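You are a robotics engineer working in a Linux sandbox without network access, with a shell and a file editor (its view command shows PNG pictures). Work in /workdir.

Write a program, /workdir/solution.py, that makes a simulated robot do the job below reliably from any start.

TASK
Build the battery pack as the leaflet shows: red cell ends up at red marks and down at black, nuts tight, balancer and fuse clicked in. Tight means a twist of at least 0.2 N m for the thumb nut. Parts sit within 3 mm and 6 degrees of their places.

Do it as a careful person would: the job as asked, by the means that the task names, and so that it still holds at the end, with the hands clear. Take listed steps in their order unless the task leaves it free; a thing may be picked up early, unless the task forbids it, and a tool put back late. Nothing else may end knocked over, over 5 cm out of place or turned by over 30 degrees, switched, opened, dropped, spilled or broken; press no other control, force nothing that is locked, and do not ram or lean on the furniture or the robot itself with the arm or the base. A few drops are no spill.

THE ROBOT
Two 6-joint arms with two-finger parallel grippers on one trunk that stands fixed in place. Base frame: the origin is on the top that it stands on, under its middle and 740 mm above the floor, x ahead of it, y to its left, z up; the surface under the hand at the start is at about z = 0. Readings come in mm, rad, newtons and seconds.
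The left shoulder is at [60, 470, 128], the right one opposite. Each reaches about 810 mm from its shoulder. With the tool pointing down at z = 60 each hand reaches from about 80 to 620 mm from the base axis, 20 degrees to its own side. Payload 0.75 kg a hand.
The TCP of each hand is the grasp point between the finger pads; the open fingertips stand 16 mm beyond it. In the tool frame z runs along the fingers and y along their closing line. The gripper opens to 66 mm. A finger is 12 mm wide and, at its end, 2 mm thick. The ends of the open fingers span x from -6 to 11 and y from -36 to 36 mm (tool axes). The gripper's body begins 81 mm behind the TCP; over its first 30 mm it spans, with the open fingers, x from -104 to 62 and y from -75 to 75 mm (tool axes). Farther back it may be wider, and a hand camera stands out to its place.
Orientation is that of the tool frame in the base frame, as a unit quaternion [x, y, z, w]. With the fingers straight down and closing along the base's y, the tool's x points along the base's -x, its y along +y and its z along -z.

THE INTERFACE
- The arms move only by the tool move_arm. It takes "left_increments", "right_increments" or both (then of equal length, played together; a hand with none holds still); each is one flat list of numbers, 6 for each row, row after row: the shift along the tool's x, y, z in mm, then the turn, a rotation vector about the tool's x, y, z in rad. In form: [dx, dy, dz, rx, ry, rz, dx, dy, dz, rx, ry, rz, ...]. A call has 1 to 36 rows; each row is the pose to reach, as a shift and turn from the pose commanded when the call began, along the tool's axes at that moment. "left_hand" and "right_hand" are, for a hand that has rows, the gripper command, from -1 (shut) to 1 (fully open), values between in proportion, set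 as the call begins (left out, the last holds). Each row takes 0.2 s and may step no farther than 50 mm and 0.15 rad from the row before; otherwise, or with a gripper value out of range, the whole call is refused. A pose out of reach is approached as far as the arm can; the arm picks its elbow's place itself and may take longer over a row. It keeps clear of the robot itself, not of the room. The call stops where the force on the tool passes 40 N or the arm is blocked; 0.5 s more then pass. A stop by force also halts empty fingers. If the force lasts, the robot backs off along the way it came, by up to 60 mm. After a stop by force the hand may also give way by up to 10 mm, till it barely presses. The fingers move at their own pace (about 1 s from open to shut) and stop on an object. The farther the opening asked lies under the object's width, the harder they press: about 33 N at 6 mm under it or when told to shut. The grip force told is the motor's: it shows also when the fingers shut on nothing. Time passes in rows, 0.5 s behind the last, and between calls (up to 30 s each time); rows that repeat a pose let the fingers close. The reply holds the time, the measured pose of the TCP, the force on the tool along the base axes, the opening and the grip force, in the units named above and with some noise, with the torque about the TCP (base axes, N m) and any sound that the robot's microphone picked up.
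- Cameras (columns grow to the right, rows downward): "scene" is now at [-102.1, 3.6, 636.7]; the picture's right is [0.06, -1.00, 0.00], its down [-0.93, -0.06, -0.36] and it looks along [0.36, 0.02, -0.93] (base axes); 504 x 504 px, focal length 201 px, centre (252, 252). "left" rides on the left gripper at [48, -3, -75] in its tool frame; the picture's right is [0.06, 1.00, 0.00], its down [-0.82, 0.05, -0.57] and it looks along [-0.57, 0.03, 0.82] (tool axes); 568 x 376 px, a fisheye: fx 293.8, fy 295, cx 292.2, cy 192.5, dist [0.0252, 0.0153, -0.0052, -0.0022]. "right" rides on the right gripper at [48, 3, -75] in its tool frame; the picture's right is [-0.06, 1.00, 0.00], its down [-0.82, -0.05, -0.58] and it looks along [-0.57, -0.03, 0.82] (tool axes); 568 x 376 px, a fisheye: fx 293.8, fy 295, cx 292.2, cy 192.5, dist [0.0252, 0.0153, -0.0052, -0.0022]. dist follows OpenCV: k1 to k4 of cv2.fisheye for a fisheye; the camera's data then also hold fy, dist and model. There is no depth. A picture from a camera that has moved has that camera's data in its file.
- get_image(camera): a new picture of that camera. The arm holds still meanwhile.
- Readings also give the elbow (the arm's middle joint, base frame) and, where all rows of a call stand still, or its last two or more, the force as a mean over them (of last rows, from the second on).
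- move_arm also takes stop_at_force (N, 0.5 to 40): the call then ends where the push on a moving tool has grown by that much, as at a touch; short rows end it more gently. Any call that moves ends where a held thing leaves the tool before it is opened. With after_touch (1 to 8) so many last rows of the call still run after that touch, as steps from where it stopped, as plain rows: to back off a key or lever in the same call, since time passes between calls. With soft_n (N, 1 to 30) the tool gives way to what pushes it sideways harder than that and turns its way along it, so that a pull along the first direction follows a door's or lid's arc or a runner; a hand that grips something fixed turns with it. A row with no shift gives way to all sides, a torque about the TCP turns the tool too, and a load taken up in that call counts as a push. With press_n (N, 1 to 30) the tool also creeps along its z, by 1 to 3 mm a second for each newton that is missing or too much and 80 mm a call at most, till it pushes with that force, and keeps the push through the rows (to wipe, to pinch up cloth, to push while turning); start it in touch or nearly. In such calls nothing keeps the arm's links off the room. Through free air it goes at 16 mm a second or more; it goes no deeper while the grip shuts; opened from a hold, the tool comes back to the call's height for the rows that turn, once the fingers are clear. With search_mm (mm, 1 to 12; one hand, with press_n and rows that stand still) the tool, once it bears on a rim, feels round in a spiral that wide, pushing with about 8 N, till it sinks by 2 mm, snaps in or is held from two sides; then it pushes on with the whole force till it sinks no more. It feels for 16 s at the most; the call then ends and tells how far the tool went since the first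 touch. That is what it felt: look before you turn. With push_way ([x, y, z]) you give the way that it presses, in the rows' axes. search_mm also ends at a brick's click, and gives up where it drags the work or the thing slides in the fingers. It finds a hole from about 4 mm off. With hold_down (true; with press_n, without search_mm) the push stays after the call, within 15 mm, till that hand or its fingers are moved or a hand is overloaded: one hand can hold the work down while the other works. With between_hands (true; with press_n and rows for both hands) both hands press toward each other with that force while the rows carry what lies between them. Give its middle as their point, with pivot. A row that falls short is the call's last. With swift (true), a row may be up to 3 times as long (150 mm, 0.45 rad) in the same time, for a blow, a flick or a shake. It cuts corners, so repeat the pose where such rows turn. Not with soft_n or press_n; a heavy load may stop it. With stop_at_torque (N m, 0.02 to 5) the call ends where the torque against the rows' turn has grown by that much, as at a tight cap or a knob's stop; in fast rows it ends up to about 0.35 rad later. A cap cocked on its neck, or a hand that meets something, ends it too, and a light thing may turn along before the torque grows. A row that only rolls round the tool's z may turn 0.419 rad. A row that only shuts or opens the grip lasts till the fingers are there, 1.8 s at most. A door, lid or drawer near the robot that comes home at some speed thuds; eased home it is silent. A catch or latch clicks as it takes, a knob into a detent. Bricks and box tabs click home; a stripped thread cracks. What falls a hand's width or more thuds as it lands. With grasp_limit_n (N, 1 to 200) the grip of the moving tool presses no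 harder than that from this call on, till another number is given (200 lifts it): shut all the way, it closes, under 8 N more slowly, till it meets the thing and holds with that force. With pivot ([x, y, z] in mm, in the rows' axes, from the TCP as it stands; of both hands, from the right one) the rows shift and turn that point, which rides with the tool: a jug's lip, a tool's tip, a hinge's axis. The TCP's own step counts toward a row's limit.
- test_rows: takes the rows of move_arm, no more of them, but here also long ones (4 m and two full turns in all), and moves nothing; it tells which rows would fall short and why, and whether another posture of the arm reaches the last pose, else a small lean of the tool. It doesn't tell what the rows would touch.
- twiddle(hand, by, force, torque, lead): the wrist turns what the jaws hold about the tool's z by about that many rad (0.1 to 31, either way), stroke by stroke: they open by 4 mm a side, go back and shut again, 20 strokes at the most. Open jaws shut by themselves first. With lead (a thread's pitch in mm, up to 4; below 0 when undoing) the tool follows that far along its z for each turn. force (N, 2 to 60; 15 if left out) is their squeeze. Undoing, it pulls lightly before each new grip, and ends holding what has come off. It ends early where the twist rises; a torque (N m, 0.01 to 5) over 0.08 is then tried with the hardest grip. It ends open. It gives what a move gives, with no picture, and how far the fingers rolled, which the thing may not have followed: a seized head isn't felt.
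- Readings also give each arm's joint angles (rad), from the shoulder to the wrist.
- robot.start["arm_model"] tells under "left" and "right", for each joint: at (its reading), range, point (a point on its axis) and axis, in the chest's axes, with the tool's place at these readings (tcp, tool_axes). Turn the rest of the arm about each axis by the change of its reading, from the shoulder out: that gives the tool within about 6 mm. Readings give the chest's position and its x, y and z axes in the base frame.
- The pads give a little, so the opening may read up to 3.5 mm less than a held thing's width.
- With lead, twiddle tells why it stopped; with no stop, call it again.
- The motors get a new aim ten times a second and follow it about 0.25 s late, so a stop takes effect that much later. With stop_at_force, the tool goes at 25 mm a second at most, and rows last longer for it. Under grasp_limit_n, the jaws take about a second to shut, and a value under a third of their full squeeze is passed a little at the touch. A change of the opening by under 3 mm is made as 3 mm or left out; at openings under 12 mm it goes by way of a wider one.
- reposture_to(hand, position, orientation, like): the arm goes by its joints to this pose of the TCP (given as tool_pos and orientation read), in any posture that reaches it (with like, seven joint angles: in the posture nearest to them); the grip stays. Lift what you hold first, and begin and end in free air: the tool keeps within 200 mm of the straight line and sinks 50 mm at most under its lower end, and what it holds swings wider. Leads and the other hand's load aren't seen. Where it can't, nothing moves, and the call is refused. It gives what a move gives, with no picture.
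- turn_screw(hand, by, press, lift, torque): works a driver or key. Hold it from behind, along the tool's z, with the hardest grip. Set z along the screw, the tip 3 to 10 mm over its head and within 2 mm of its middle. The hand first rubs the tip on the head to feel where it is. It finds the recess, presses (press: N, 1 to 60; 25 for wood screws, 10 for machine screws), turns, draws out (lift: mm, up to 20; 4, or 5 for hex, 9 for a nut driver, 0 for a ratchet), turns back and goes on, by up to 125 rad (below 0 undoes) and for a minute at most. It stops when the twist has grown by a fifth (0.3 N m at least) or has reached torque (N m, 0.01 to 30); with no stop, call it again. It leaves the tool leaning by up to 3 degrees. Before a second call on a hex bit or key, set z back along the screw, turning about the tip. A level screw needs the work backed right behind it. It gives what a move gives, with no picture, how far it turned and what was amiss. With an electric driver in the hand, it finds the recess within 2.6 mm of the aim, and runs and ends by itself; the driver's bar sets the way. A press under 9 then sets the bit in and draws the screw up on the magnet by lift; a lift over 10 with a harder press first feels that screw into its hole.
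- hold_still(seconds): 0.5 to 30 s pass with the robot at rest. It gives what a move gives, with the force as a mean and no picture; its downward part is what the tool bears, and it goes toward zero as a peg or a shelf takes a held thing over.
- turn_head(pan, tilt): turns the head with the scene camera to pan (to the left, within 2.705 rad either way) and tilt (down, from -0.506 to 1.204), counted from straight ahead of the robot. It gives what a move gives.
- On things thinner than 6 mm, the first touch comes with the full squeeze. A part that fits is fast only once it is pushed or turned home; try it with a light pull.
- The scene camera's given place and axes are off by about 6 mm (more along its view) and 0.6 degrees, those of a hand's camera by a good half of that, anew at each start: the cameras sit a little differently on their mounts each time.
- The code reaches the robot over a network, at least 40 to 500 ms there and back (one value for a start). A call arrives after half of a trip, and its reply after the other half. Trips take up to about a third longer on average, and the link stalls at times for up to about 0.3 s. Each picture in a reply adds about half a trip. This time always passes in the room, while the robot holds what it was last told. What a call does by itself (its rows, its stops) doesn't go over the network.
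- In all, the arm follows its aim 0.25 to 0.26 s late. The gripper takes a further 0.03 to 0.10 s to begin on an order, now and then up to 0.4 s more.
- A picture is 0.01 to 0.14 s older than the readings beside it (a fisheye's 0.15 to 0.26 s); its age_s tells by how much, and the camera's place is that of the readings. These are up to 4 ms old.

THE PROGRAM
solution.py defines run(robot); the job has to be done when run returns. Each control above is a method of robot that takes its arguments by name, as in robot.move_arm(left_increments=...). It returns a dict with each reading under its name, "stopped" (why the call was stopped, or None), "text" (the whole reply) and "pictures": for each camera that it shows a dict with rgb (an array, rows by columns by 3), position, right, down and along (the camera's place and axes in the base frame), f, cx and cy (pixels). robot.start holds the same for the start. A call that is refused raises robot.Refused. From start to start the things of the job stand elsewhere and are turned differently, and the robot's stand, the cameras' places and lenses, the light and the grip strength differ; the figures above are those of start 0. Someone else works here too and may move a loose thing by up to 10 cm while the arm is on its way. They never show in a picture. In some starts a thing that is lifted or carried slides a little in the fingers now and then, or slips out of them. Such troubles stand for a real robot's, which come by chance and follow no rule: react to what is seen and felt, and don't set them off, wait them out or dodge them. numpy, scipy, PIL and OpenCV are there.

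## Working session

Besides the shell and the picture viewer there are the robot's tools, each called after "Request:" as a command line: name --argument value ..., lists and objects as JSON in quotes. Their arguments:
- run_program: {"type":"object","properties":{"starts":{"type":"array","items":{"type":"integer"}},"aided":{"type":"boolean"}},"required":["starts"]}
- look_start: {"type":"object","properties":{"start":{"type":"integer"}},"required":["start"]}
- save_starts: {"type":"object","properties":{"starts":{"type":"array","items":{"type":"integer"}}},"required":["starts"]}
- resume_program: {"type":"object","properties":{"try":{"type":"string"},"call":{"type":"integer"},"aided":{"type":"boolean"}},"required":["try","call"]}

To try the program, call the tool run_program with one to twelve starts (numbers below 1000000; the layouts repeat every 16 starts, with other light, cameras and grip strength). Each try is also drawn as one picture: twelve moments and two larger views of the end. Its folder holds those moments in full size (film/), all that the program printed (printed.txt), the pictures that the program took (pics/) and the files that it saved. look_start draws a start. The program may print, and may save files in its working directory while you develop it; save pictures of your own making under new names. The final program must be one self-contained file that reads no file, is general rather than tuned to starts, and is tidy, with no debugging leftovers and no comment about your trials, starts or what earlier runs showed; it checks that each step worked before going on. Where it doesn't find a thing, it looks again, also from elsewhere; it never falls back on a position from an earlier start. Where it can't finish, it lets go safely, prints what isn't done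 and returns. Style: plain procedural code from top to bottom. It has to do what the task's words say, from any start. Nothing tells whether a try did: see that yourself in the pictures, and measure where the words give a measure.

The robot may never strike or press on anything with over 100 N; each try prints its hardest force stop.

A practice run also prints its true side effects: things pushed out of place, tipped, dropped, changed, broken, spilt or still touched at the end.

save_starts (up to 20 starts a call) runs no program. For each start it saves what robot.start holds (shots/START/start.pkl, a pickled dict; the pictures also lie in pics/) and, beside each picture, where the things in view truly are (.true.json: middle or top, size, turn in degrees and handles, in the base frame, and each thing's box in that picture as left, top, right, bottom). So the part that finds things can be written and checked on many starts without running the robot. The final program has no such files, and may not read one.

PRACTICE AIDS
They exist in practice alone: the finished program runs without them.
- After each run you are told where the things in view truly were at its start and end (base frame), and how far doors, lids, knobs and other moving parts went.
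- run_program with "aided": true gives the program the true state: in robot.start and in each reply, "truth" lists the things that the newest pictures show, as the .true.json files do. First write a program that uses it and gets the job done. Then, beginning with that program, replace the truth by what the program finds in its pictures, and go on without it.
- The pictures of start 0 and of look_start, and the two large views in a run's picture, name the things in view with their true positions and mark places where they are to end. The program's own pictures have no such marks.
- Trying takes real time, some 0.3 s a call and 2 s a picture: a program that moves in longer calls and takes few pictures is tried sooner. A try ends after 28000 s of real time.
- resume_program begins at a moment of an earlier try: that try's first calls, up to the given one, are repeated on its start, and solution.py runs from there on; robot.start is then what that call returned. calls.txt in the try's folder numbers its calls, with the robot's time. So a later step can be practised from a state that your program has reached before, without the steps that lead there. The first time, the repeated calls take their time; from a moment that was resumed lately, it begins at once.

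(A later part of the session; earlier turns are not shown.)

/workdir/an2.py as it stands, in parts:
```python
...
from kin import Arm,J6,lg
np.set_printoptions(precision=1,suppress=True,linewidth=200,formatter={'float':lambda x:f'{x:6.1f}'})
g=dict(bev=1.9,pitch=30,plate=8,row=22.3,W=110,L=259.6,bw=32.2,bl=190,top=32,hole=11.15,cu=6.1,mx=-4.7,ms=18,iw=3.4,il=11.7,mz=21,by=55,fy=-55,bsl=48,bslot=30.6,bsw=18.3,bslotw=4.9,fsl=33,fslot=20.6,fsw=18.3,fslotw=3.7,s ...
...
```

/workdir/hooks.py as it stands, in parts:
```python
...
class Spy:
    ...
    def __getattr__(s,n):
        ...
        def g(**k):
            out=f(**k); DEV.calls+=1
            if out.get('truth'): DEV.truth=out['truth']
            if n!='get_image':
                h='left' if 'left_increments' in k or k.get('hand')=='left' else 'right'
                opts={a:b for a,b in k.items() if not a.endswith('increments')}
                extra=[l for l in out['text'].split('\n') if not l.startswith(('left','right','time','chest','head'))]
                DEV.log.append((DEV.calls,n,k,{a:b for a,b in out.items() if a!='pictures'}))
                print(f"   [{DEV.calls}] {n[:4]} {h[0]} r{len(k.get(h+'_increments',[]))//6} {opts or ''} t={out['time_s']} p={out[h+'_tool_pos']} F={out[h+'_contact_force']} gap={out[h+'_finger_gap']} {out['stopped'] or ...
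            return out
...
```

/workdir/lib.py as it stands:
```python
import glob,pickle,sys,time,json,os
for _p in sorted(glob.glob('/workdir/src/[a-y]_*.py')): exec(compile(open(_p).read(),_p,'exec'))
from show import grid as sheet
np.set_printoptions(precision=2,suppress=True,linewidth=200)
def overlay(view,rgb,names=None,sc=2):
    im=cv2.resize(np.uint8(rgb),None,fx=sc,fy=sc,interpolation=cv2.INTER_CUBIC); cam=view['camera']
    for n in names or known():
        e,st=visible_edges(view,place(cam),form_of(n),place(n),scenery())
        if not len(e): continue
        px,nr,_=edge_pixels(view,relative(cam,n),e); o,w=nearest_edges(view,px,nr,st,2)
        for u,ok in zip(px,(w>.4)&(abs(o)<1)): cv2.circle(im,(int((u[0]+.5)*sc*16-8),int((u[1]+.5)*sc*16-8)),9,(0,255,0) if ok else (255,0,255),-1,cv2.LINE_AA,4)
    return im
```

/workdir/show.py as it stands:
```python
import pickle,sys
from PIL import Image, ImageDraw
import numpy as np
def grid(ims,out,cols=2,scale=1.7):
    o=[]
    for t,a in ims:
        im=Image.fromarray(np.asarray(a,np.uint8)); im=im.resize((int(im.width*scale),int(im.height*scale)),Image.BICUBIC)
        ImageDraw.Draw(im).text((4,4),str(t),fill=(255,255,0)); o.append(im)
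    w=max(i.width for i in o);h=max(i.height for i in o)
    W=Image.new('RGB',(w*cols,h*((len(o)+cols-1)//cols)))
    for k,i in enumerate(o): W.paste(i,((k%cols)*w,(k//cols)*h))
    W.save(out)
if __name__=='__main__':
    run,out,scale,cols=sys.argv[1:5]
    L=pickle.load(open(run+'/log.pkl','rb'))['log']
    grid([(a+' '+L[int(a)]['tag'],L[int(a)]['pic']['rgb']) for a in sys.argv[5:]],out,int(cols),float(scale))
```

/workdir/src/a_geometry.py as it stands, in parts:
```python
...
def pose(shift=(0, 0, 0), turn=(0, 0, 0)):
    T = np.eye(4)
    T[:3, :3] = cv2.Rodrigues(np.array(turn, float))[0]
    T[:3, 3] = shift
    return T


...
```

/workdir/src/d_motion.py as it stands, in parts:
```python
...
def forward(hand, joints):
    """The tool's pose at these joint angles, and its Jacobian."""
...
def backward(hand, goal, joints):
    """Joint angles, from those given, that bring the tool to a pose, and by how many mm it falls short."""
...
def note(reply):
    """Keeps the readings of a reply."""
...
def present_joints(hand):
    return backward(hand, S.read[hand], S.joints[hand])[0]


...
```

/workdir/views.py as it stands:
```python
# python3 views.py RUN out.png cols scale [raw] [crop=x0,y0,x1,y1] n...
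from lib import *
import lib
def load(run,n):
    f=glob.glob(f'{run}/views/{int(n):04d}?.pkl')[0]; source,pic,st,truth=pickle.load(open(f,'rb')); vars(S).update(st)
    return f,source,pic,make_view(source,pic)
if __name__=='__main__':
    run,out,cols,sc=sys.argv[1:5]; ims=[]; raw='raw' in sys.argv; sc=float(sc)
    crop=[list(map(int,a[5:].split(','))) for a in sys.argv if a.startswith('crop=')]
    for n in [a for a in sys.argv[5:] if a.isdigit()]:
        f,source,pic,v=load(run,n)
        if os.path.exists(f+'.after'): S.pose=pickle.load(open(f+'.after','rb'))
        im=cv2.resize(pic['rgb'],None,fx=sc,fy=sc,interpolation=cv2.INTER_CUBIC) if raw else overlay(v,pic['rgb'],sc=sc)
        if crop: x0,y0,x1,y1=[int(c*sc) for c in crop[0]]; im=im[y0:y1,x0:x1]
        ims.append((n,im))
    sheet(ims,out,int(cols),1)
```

```bash
cd /workdir; head -130 runs/006_start3/printed.txt | cut -c1-220
```

```text
[np.True_, np.True_]
   <0> bar: 0.98  step [ 1.9  0.5 -2.9 -0.2  0.1  0.1] (0.0s)
   <0> parts tray: 0.86  step [-1.7  2.6  3.9 -0.  -0.5  0. ] (0.0s)
   <0> base: 0.84  step [-0.5 -0.6  3.7  0.3 -0.   0.1] (0.2s)
   <0> cell tray: 0.73  step [-0.3 -0.7 -0.4 -0.1  0.   1.2] (0.1s)
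   <0> frame: 0.99  step [ 0.7  0.3 -0.2 -0.  -0.   0.4] (0.1s)
   [1] move r r7  t=12.1 p=[267.0, -234.1, 180.3] F=[5.8, 8.7, 1.5] gap=66.0  
   <2> parts tray: 0.51 NOT SEEN step [ 0.  0.  0. -0. -0. -0.] (0.4s)
   <2> base: 0.75  step [ 3.8 22.3 28.2  4.7  1.3 -2.1] (0.5s)
   <2> bar: out of sight
   <2> balancer: 0.39 NOT SEEN step [-0.  0.  0.  0.  0.  0.] (0.3s)
   <2> fuse: 0.67  step [ 5.  -0.4 -6.8  1.9 -2.8 -0.2] (0.3s)
   <2> link 1: 0.88  step [ 2.1  3.7 11.9 -1.8  0.6  2.7] (0.1s)
link 1 True [-42.6 -73.9   8.5]
   <2> link 2: 0.64  step [-0.3  0.1  0.3 -0.1 -0.2  9.2] (0.0s)
link 2 True [-42.2  71.9   8.3]
   <2> link 3: 0.60  step [-0.3  1.   0.8 -0.1 -0.1  9.1] (0.1s)
link 3 True [-42.   -0.6   8.2]
   <2> nut 1: 0.90  step [ 0.1  0.2 -0.3  0.  -0.1  3.9] (0.1s)
nut 1 True [ 13.8 -91.9   7.9]
   <2> nut 2: 0.84  step [  0.8   4.5  -0.4  -0.   -0.  -16.5] (0.1s)
nut 2 True [ 13.6 -92.2   7.8]
   [3] move r r7  t=21.9 p=[194.2, -400.5, 223.8] F=[3.7, 2.2, 4.3] gap=66.0  
   [4] move l r8  t=24.2 p=[257.1, 367.4, 215.9] F=[6.5, -4.2, 2.5] gap=66.0  
   <5> cell tray: 0.99  step [ 2.  10.8  0.3  2.2 -0.4  4.5] (0.3s)
   <5> base: 0.95  step [ 0.1 -1.6  2.7 -0.  -0.3  0.4] (0.3s)
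   <5> frame: out of sight
cell 1 [np.float32(0.6519441), np.float32(0.045989245)]
cell 2 [np.float32(0.63151133), np.float32(-0.19900206)]
cell 3 [np.float32(-0.10760921), np.float32(0.46758482)]
cell 4 [np.float32(-0.13367867), np.float32(0.49833274)]
cell 5 [np.float32(0.6573859), np.float32(-0.16141279)]
cell 6 [np.float32(0.7299925), np.float32(-0.07941485)]
   <5> cell 1: 0.89  step [-0.1 -0.7 -0.2 -0.2  0.2  0. ] (0.1s)
   <5> cell 2: 0.83  step [ 0.1 -0.  -0.   0.   0.1  0. ] (0.1s)
   <5> cell 3: 0.78  step [ 0.4  0.1 -0.3 -0.1 -0.9  0. ] (0.1s)
   <5> cell 4: 0.82  step [ 0.1 -0.2 -0.1  0.3  0.4  0. ] (0.1s)
   <5> cell 5: 0.95  step [-1.  -0.1 -0.1 -0.   1.1 -0. ] (0.1s)
   <5> cell 6: 0.94  step [ 0.5  0.7 -0.2  0.2 -0.1 -0. ] (0.1s)
== mark survey call 5 t=24.2 real=44
--- cell 1 0
   [6] move l r12 {'left_hand': 0.2727272727272727} t=28.8 p=[194.7, 322.5, 116.2] F=[2.9, -0.1, 3.4] gap=41.9  
   <7> cell tray: 0.82  step [ 1.2 -3.  -1.4 -1.  -0.5 -0.1] (0.3s)
   <7> cell 1: 0.74  step [ 0.2  0.2 -0.1 -0.2 -0.1 -0. ] (0.0s)
   [8] move l r3  t=30.6 p=[195.2, 319.5, 95.2] F=[0.2, -1.8, 3.0] gap=41.9  
   <9> cell tray: 0.83  step [-0.2 -0.5 -0.  -0.1  0.2  0.1] (0.1s)
   <9> cell 1: 0.75  step [-0.   0.   0.  -0.1  0.1 -0.1] (0.0s)
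   [10] move l r2  t=32.0 p=[196.3, 319.3, 94.0] F=[-1.5, -2.1, 3.2] gap=41.9  
   [11] move l r5  t=33.7 p=[195.7, 321.5, 93.4] F=[-0.9, -1.2, 2.6] gap=41.9  
   [12] move l r4  t=35.1 p=[196.1, 321.0, 71.4] F=[1.7, 1.2, 3.0] gap=41.9  
   <13> cell tray: 0.81  step [ 0.5  0.2  0.5  0.1  0.  -0.1] (0.1s)
   <13> cell 1: 0.73  step [ 0.1 -0.  -0.  -0.  -0.  -0. ] (0.0s)
grip miss [ 0.4 -1.4 -0.5  0.1  0.  -0.2]
   [14] move l r2 {'left_hand': -1.0} t=37.0 p=[195.1, 321.8, 70.2] F=[-0.5, 3.1, 2.5] gap=19.8  
   <15> cell tray: 0.79  step [ 0.2 -0.2  0.3 -0.  -0.  -0. ] (0.0s)
   <15> cell 1: 0.65  step [ 1.7 -0.2 -0.1  0.3 -0.5 -0. ] (0.2s)
   [16] move l r4  t=38.9 p=[194.8, 321.1, 100.6] F=[-0.1, 0.6, -5.8] gap=19.8  
   [17] move l r4  t=40.4 p=[193.2, 319.0, 192.5] F=[0.6, 2.6, -5.1] gap=19.8  
   <18> cell tray: 0.81  step [-0.1  0.6  1.1  0.1 -0.2  0.2] (0.3s)
   <18> cell 1: 0.78  step [-0.4 -0.3 -0.1 -0.2  0.4 -0. ] (0.2s)
in hand [ -1.1  -0.1  65.4  64.6 167.5   0.4]
   [19] move l r10  t=43.8 p=[202.2, 181.0, 134.8] F=[0.6, 0.1, 2.5] gap=19.8  
   <20> base: 0.89  step [ 0.9 -0.9 -1.7 -0.2 -0.4 -0. ] (0.4s)
   <20> cell 1: 0.83  step [-0.1 -0.1  0.2 -0.1  0.   0.1] (0.1s)
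   [21] move l r4  t=46.0 p=[200.7, 177.3, 109.6] F=[0.8, -0.7, 3.4] gap=19.8  
   <22> base: 0.90  step [-0.1  0.1 -0.2  0.   0.1 -0. ] (0.3s)
   <22> cell 1: 0.78  step [-0. -0.  0. -0.  0.  0.] (0.2s)
miss [-1.7  0.2 -0.3 -0.4 -0.2  0.1]
   [23] move l r5  t=48.4 p=[197.2, 178.0, 104.2] F=[0.5, 3.7, 0.9] gap=19.8  
   [24] move l r5  t=50.0 p=[198.8, 178.1, 108.4] F=[1.6, -0.7, 3.4] gap=19.8  
   [25] move l r5  t=51.7 p=[197.8, 179.7, 104.5] F=[0.9, -0.3, 3.2] gap=19.8  
   [26] move l r5  t=53.4 p=[200.7, 177.8, 108.8] F=[2.5, -1.3, 1.9] gap=19.8  
miss [-1.9  1.3 -2.7  0.4  0.1 -0.1]
   [27] move l r9 {'stop_at_force': 15} t=55.9 p=[199.3, 175.3, 78.3] F=[-0.5, -2.0, 17.6] gap=19.8  
miss [-0.5  3.8 -3.2  1.   0.2  0.5]
   <28> base: 0.82  step [-0.  -0.4  0.4 -0.2  0.2 -0.1] (0.4s)
   <28> cell 1: 0.61  step [-0.2  0.9  0.6  1.   0.5 -0. ] (0.4s)
miss [ 0.   2.5 -4.  -0.5  0.8  0.3]
   [29] move l r2 {'left_hand': 0.030303030303030276} t=58.2 p=[198.1, 178.2, 71.6] F=[1.0, -0.6, 3.1] gap=34.0  
   [30] move l r4  t=59.6 p=[196.0, 180.9, 115.2] F=[-1.5, 0.1, -4.8] gap=34.0  
   <31> base: 0.89  step [ 0.4  0.3  0.   0.1 -0.1  0.1] (0.4s)
   <31> cell 1: 0.64  step [ 0.  -0.4  0.5  0.6  0.3 -0. ] (0.2s)
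seated [ 0.  -0.4  0.4  0.6  0.3 -0. ]
== mark cell0 call 31 t=59.6 real=114
--- cell 2 2
   [32] move l r16 {'left_hand': 0.2727272727272727} t=64.4 p=[201.9, 367.3, 120.2] F=[-0.1, -0.2, 3.8] gap=41.9  
   <33> cell tray: 0.80  step [-1.4  1.5  0.4  0.4  0.7  0.1] (0.4s)
   <33> cell 2: 0.74  step [ 0.2 -0.2 -0.1 -0.  -0.1  0. ] (0.0s)
   [34] move l r3  t=66.3 p=[202.3, 374.2, 94.1] F=[-1.7, -2.4, 3.4] gap=41.9  
   <35> cell tray: 0.80  step [ 0.1  0.1  0.  -0.1 -0.1 -0.1] (0.2s)
   <35> cell 2: 0.72  step [-0.   0.  -0.1  0.1  0.   0. ] (0.0s)
   [36] move l r5  t=68.4 p=[201.3, 372.4, 93.9] F=[0.4, -0.3, 3.4] gap=41.9  
   [37] move l r5  t=70.1 p=[201.6, 374.1, 93.0] F=[-0.2, 0.7, 2.7] gap=41.9  
   [38] move l r4  t=71.6 p=[201.4, 372.3, 73.6] F=[1.7, 1.5, 3.8] gap=41.9  
   <39> cell tray: 0.79  step [ 0.2 -0.3 -0.1 -0.1 -0.  -0.1] (0.1s)
   <39> cell 2: 0.69  step [ 0.1 -0.1 -0.  -0.  -0.   0. ] (0.0s)
grip miss [ 0.5  0.2 -1.9 -0.1 -0.2  0. ]
   [40] move l r2 {'left_hand': -1.0} t=73.5 p=[201.0, 371.4, 73.1] F=[2.2, -3.7, 2.2] gap=20.1  
   <41> cell tray: 0.79  step [-0.2  0.2  0.2  0.  -0.   0. ] (0.1s)
   <41> cell 2: 0.61  step [ 0.9  0.5 -0.1  2.1 -1.1 -0. ] (0.4s)
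   [42] move l r4  t=75.6 p=[199.0, 371.3, 104.2] F=[-0.9, -1.6, -4.9] gap=20.1  
   [43] move l r4  t=77.2 p=[198.0, 373.7, 187.9] F=[-1.2, -2.5, -5.3] gap=20.1  
   <44> cell tray: 0.74  step [-0.9  0.5  0.3  0.2  0.2  0.2] (0.4s)
   <44> cell 2: 0.90  step [-0.3 -1.6 -0.1 -1.4  0.3  0. ] (0.3s)
in hand [  1.3   0.9  67.7  45.8 173.3  -1.2]
   [45] move l r12  t=81.2 p=[200.7, 117.4, 140.3] F=[-0.7, -0.3, 2.7] gap=19.8  
   <46> base: 0.94  step [ 2.2 -2.1 -2.1 -0.3 -1.   0. ] (0.7s)
   <46> cell 2: 0.81  step [-0.1  0.   0.2 -0.   0.  -0.2] (0.2s)
   [47] move l r4  t=83.8 p=[192.3, 113.9, 110.5] F=[0.5, 0.1, 2.6] gap=19.8  
   <48> base: 0.93  step [ 0.1 -0.1 -0.3 -0.1  0.1 -0.1] (0.4s)
   <48> cell 2: 0.77  step [-0.1 -0.   0.1 -0.1  0.  -0. ] (0.2s)
miss [ 1.4  0.8  0.2 -0.5  0.3  0.2]
   [49] move l r5  t=86.2 p=[193.4, 115.9, 105.3] F=[-0.6, 4.1, 0.3] gap=19.8  
   [50] move l r5  t=87.8 p=[194.1, 115.5, 107.8] F=[0.7, -0.1, 2.6] gap=19.8  
   [51] move l r5  t=89.5 p=[193.3, 115.5, 107.2] F=[2.1, -1.7, 3.0] gap=19.8  
   [52] move l r5  t=91.2 p=[193.4, 117.3, 107.5] F=[-0.6, 3.6, -0.2] gap=19.8  
miss [ 0.  -1.   0.  -0.2  0.  -0.2]
   [53] move l r8 {'stop_at_force': 15} t=93.4 p=[194.2, 113.4, 80.6] F=[1.3, -0.6, 13.3] gap=19.8  
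miss [-0.8  2.9 -4.1  0.7  0.3  0.1]
   <54> base: 0.90  step [-0.   0.1  0.1 -0.1  0.1 -0.1] (0.4s)
   <54> cell 2: 0.71  step [-0.6  0.5  0.2  0.5  0.8 -0.1] (0.4s)
miss [-0.6  1.6 -4.2 -0.3  0.4 -0. ]
   [55] move l r2 {'left_hand': 0.030303030303030276} t=95.6 p=[192.5, 114.4, 75.2] F=[0.7, -1.5, 4.0] gap=34.0  
   [56] move l r4  t=97.1 p=[191.7, 116.4, 119.4] F=[-1.0, -0.8, -4.3] gap=34.0  
   <57> base: 0.89  step [-0.  -0.   0.2 -0.  -0.1  0.1] (0.4s)
   <57> cell 2: 0.60  step [ 0.  -0.1  0.5  0.7  0.3 -0. ] (0.2s)
seated [ 0.  -0.1  0.4  0.6  0.3 -0. ]
== mark cell2 call 57 t=97.1 real=183
--- cell 5 4
   [58] move l r17 {'left_hand': 0.2727272727272727} t=102.0 p=[255.4, 365.7, 113.0] F=[1.8, 1.2, 3.8] gap=41.9  
```

View /workdir/runs/006_start3/film.png

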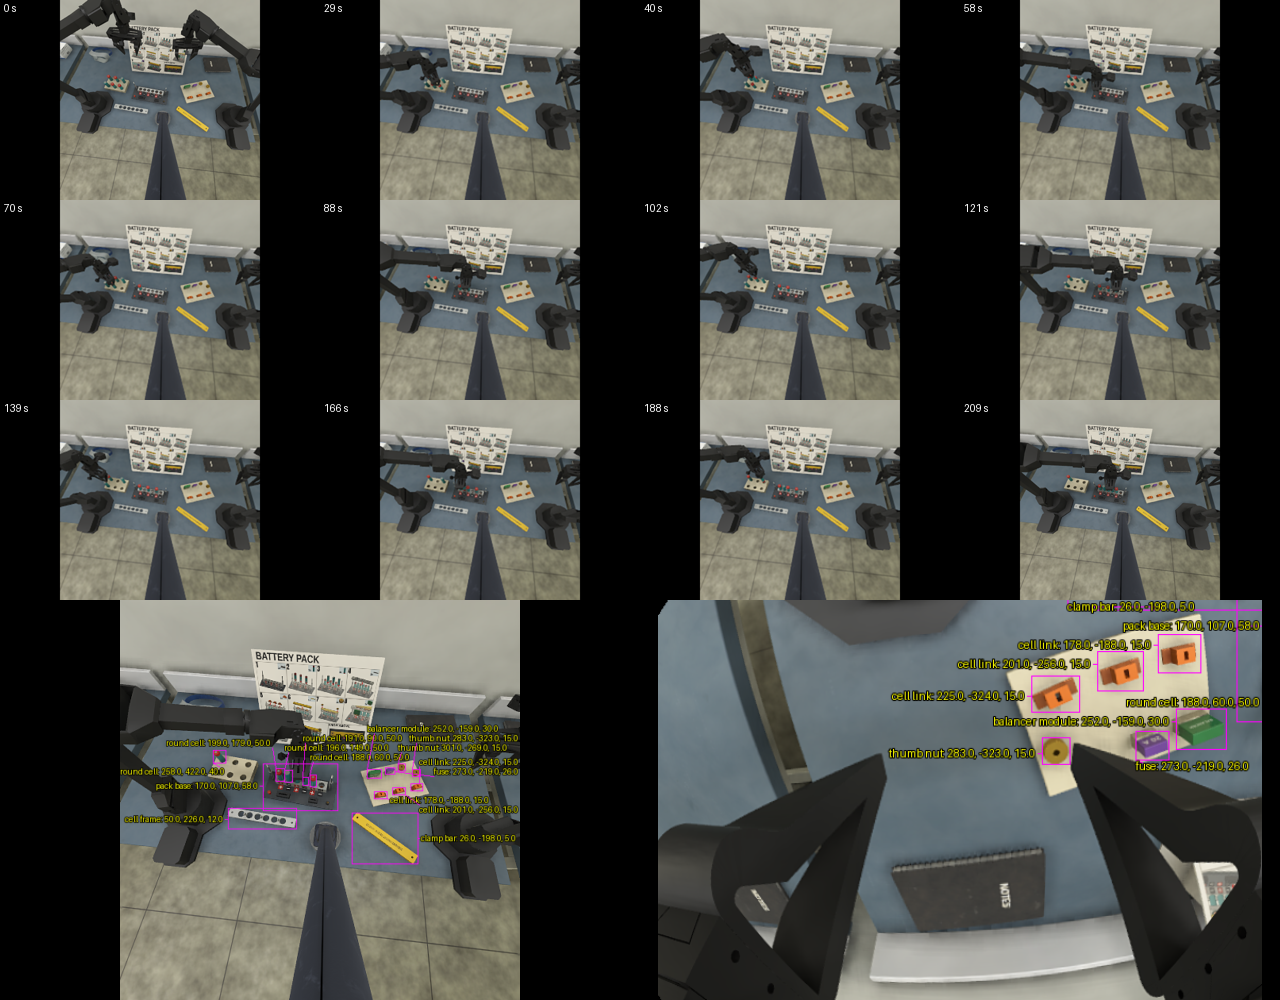

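```bash
cd /workdir; export OMP_NUM_THREADS=1; python3 views.py runs/006_start3 v/a.png 3 1.1 2 5 13 18 22 28 54 134 135 2>&1 | tail -1; python3 views.py runs/006_start3 v/a.png 3 1.1 2 5 13 18 22 28 54 57 135; cat > an4.py <<'E'
from lib import *
run=sys.argv[1]; a,b=int(sys.argv[2]),int(sys.argv[3])
vars(S).update(pickle.load(open(glob.glob(run+'/views/*')[0].replace('.after',''),'rb'))[2])
np.set_printoptions(formatter={'float':lambda x:f'{x:6.1f}'})
prev=None
for n,name,k,r in pickle.load(open(run+'/calls.pkl','rb')):
    h='left' if 'left_increments' in k else 'right'
    note(r); q=present_joints(h)
    if a<=n<=b and prev is not None and h+'_increments' in k:
        rows=np.array(k[h+'_increments']).reshape(-1,6); T=forward(h,prev)[0]
        dq=[(backward(h,T@pose(x[:3],x[3:]),prev)[0]-prev)*1000 for x in rows]
        print(n,'first',dq[0],'last',dq[-1],'got',(q-prev)*1000)
    prev=q
E
python3 an4.py runs/006_start3 21 27;python3 an4.py runs/006_start3 47 53;python3 an4.py runs/006_start0 19 60
```

```text
IndexError: list index out of range
21 first [   4.8   10.4   18.2   -0.1  -30.4    3.2] last [  14.2   33.7   52.4   -0.5  -91.4    9.8] got [   7.8   38.4   45.2    1.0  -84.3    3.0]
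23 first [   5.3  -29.4   15.0   -1.5  -19.5    7.4] last [   5.4   -2.6   14.9   -1.6  -19.2    7.5] got [   9.9   -3.9   24.4   -2.1  -28.2   13.0]
24 first [ -20.8  -29.0  -25.3   -0.4   20.5  -22.3] last [  -5.6   -2.3   -4.1   -0.7    8.6   -7.1] got [  -4.2   -8.1   -5.8   -0.7    7.3  -14.2]
25 first [ -16.4    5.8    1.6    0.1   13.4    7.0] last [  -1.3    5.7    1.7   -0.1    1.4    7.1] got [   2.6   10.3    2.2   -3.2    4.8   19.7]
26 first [ -19.2  -31.2  -21.7   12.6   -3.6  -27.8] last [  -4.0   -4.5   -0.6    3.2   -3.5  -12.6] got [  -8.1   -6.4   -8.3    4.1   -0.8  -15.7]
27 first [   0.5    6.1    9.5   -0.3  -14.7    0.9] last [   4.4   55.1   70.2   -3.1 -118.3    7.9] got [   5.8   45.9   58.2    0.3 -113.8   -0.9]
47 first [   8.5    3.8   28.7   -9.0  -40.0   13.0] last [  25.8   14.6   82.5  -16.5 -119.8   28.1] got [  31.0   19.9   77.2  -14.6 -113.9   21.4]
49 first [ -23.0  -29.0   12.8   16.7  -18.4  -22.3] last [  -7.8   -2.3   12.9    7.4  -18.3   -7.2] got [  -6.7   -1.3   20.2    4.2  -23.7   -0.6]
50 first [ -16.3  -32.4   -0.4   10.6   14.6  -19.8] last [  -1.1   -5.6   -0.3    1.4    2.6   -4.7] got [  -3.5   -6.7    0.1    4.2   -2.6   -6.5]
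51 first [   2.4    1.2  -21.5   -2.9   17.3    1.9] last [   2.4    1.1   -0.4   -2.9    5.3    1.9] got [   3.7    3.8   -2.9   -3.5    5.6   -0.7]
52 first [ -16.5  -29.4    2.4    9.9   -0.4    2.4] last [  -1.3   -2.6    2.5    0.6   -0.3    2.6] got [  -1.5   -3.7    4.0   -0.8    2.5    5.9]
53 first [   0.1    6.0    9.2    0.3  -15.6   -0.8] last [   0.4   46.6   59.0    1.7 -108.8   -5.7] got [   1.5   37.6   45.7   -0.8  -99.3   -0.7]
19 first [  68.7  109.8  -73.3   -7.4  -23.7  -15.4] last [ 250.8  609.5 -412.0  -16.3 -160.9 -214.1] got [ 252.0  599.1 -431.5  -21.1 -148.1 -213.8]
21 first [   2.6    7.2   28.8    3.5  -43.7    2.1] last [   5.1   15.7   56.2    6.7  -87.4    4.2] got [   0.6   13.9   59.3    7.3  -84.0   -0.3]
23 first [   4.4    6.1    2.4   -0.5  -12.8    2.6] last [   4.4    6.1    2.4   -9.5  -12.8    2.6] got [   4.5    6.6    1.6   -0.4  -17.0   -0.6]
24 first [ -18.3  -28.5    2.1   -3.2   13.4  -16.0] last [  -3.2   -1.8    2.2   -3.4    1.4   -0.8] got [  -2.0   -4.2    3.0  -10.5   -0.3    1.7]
25 first [ -16.2    2.7  -21.9   16.3   13.9  -17.5] last [  -1.2    2.5   -0.8    7.1    1.8   -2.4] got [   0.8    8.3   -4.6    8.9    7.8   -1.2]
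26 first [ -17.1  -32.6    3.8   -1.4   -6.1  -16.5] last [  -1.9   -5.8    3.9   -1.7   -6.1   -1.3] got [   1.6  -12.9   11.4   -8.1  -12.5    6.2]
27 first [  -3.0    6.7    8.4    2.6  -14.2   -2.1] last [ -13.2   51.2   53.5   10.7  -98.5  -13.0] got [  -3.5   45.4   38.5   13.4  -80.0   -8.7]
29 first [   0.0    0.0    0.0    0.0    0.0    0.0] last [   0.0    0.0    0.0    0.0    0.0    0.0] got [   0.0   -1.1    0.8   -1.0   -1.5    0.5]
30 first [   0.2  -37.7  -40.5    0.6   54.1   -1.7] last [   0.4  -70.9 -100.7    1.8  147.5   -4.9] got [  -5.9  -41.4  -77.1    1.9  131.6  -11.9]
32 first [   0.2  -22.8  -54.6    0.8   77.4   -2.5] last [-460.9 -612.9  670.9   -3.1  -64.4  274.7] got [-461.2 -631.0  656.8   20.1  -62.0  259.1]
34 first [  -3.5   22.2   26.1  -12.9  -34.8   -1.0] last [  -6.9   47.1   50.9  -24.8  -70.9    0.7] got [  -3.6   48.6   54.9  -23.9  -80.3    1.5]
36 first [  -0.7    4.3    1.1    0.1   -1.4  -16.5] last [  -0.7    4.3    1.1    0.1   -1.4   -1.5] got [  -7.5    2.6    6.3   -3.5   -5.8   -5.7]
37 first [  -0.1    1.1  -26.4   14.7   15.9  -17.0] last [  -0.1    0.9   -5.4    5.7    4.0   -2.1] got [  -2.6    2.8  -10.1    8.0    8.8   -6.4]
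38 first [   5.0   13.9   19.2   -1.3  -33.7    2.6] last [  12.8   45.4   55.6   -4.1 -103.0    8.0] got [   5.7   46.2   58.7   -9.3 -104.3   16.0]
40 first [   0.0    0.0    0.0    0.0    0.0    0.0] last [   0.0    0.0    0.0    0.0    0.0    0.0] got [  -1.7    0.0    3.0    4.3   -4.6   -6.4]
42 first [  -0.2  -40.0  -35.4    3.5   51.4  -10.5] last [  -0.3  -78.5  -81.1    8.2  135.5  -14.8] got [  -3.0  -67.7  -69.0    4.6  135.8  -11.1]
43 first [   0.4  -44.1  -75.9    1.6  119.9   -3.9] last [   1.2  -88.9 -250.0    3.0  338.8  -10.1] got [   6.9  -87.4 -248.9    0.1  335.2    1.4]
45 first [ 110.0   96.5  -56.0   -5.0  -25.8   40.9] last [ 519.5  868.2 -728.2   -5.9  -90.2 -185.7] got [ 521.6  857.9 -739.9  -11.6  -86.2 -188.2]
47 first [   3.1    2.7   28.2    5.5  -45.8    5.2] last [   6.1    6.5   55.3    8.6  -91.4   10.2] got [   7.5    8.8   47.9    2.1  -83.5    9.9]
49 first [ -15.9   -0.1   14.7    1.2  -19.6   -0.3] last [  -0.9   -0.1   14.8    1.0  -19.6   -0.2] got [  -2.9    0.5   18.9    3.4  -21.6   -3.1]
50 first [ -16.1  -27.5  -24.9   -9.8    0.3  -16.8] last [  -1.1   -0.8   -3.5   -1.2    0.3   -1.5] got [   1.9   -2.1   -4.0   -1.4    0.0    4.9]
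51 first [ -18.0    1.4    0.2    0.3    0.4  -21.5] last [  -3.0    1.3    0.5    0.1    0.3   -6.4] got [  -4.7    1.6    1.3    1.1   -1.5  -14.9]
52 first [   1.8   -0.2  -21.9  -10.0   13.8    8.4] last [   1.7   -0.3   -0.8   -1.0    1.8    8.5] got [   2.7    0.4   -2.7   -4.3    7.3   13.8]
53 first [  -0.9    4.5   10.0    0.3  -15.1   -0.8] last [  -6.5   35.8   64.1    2.0 -104.2   -7.2] got [   2.0   29.0   51.1    4.0  -87.6    1.1]
55 first [   0.0    0.0    0.0    0.0    0.0    0.0] last [   0.0    0.0    0.0    0.0    0.0    0.0] got [   0.1   -1.1    2.2   -1.5   -7.3    0.8]
56 first [   0.2  -34.4  -41.0    0.7   51.4   -5.8] last [   0.4  -61.3 -103.2    1.7  140.4   -9.4] got [  -1.2  -34.0  -78.5    1.1  131.1  -11.6]
58 first [   0.2  -17.9  -58.2    0.7   76.0   -3.0] last [-582.9 -596.0  763.8    1.4 -173.4  214.2] got [-592.9 -609.1  755.3   37.1 -186.8  183.5]
60 first [  13.2   17.7   23.7  -17.9  -25.8    1.5] last [  16.5   37.2   46.5  -35.1  -52.4    4.2] got [   6.6   38.3   46.0  -33.4  -53.0    1.2]
```

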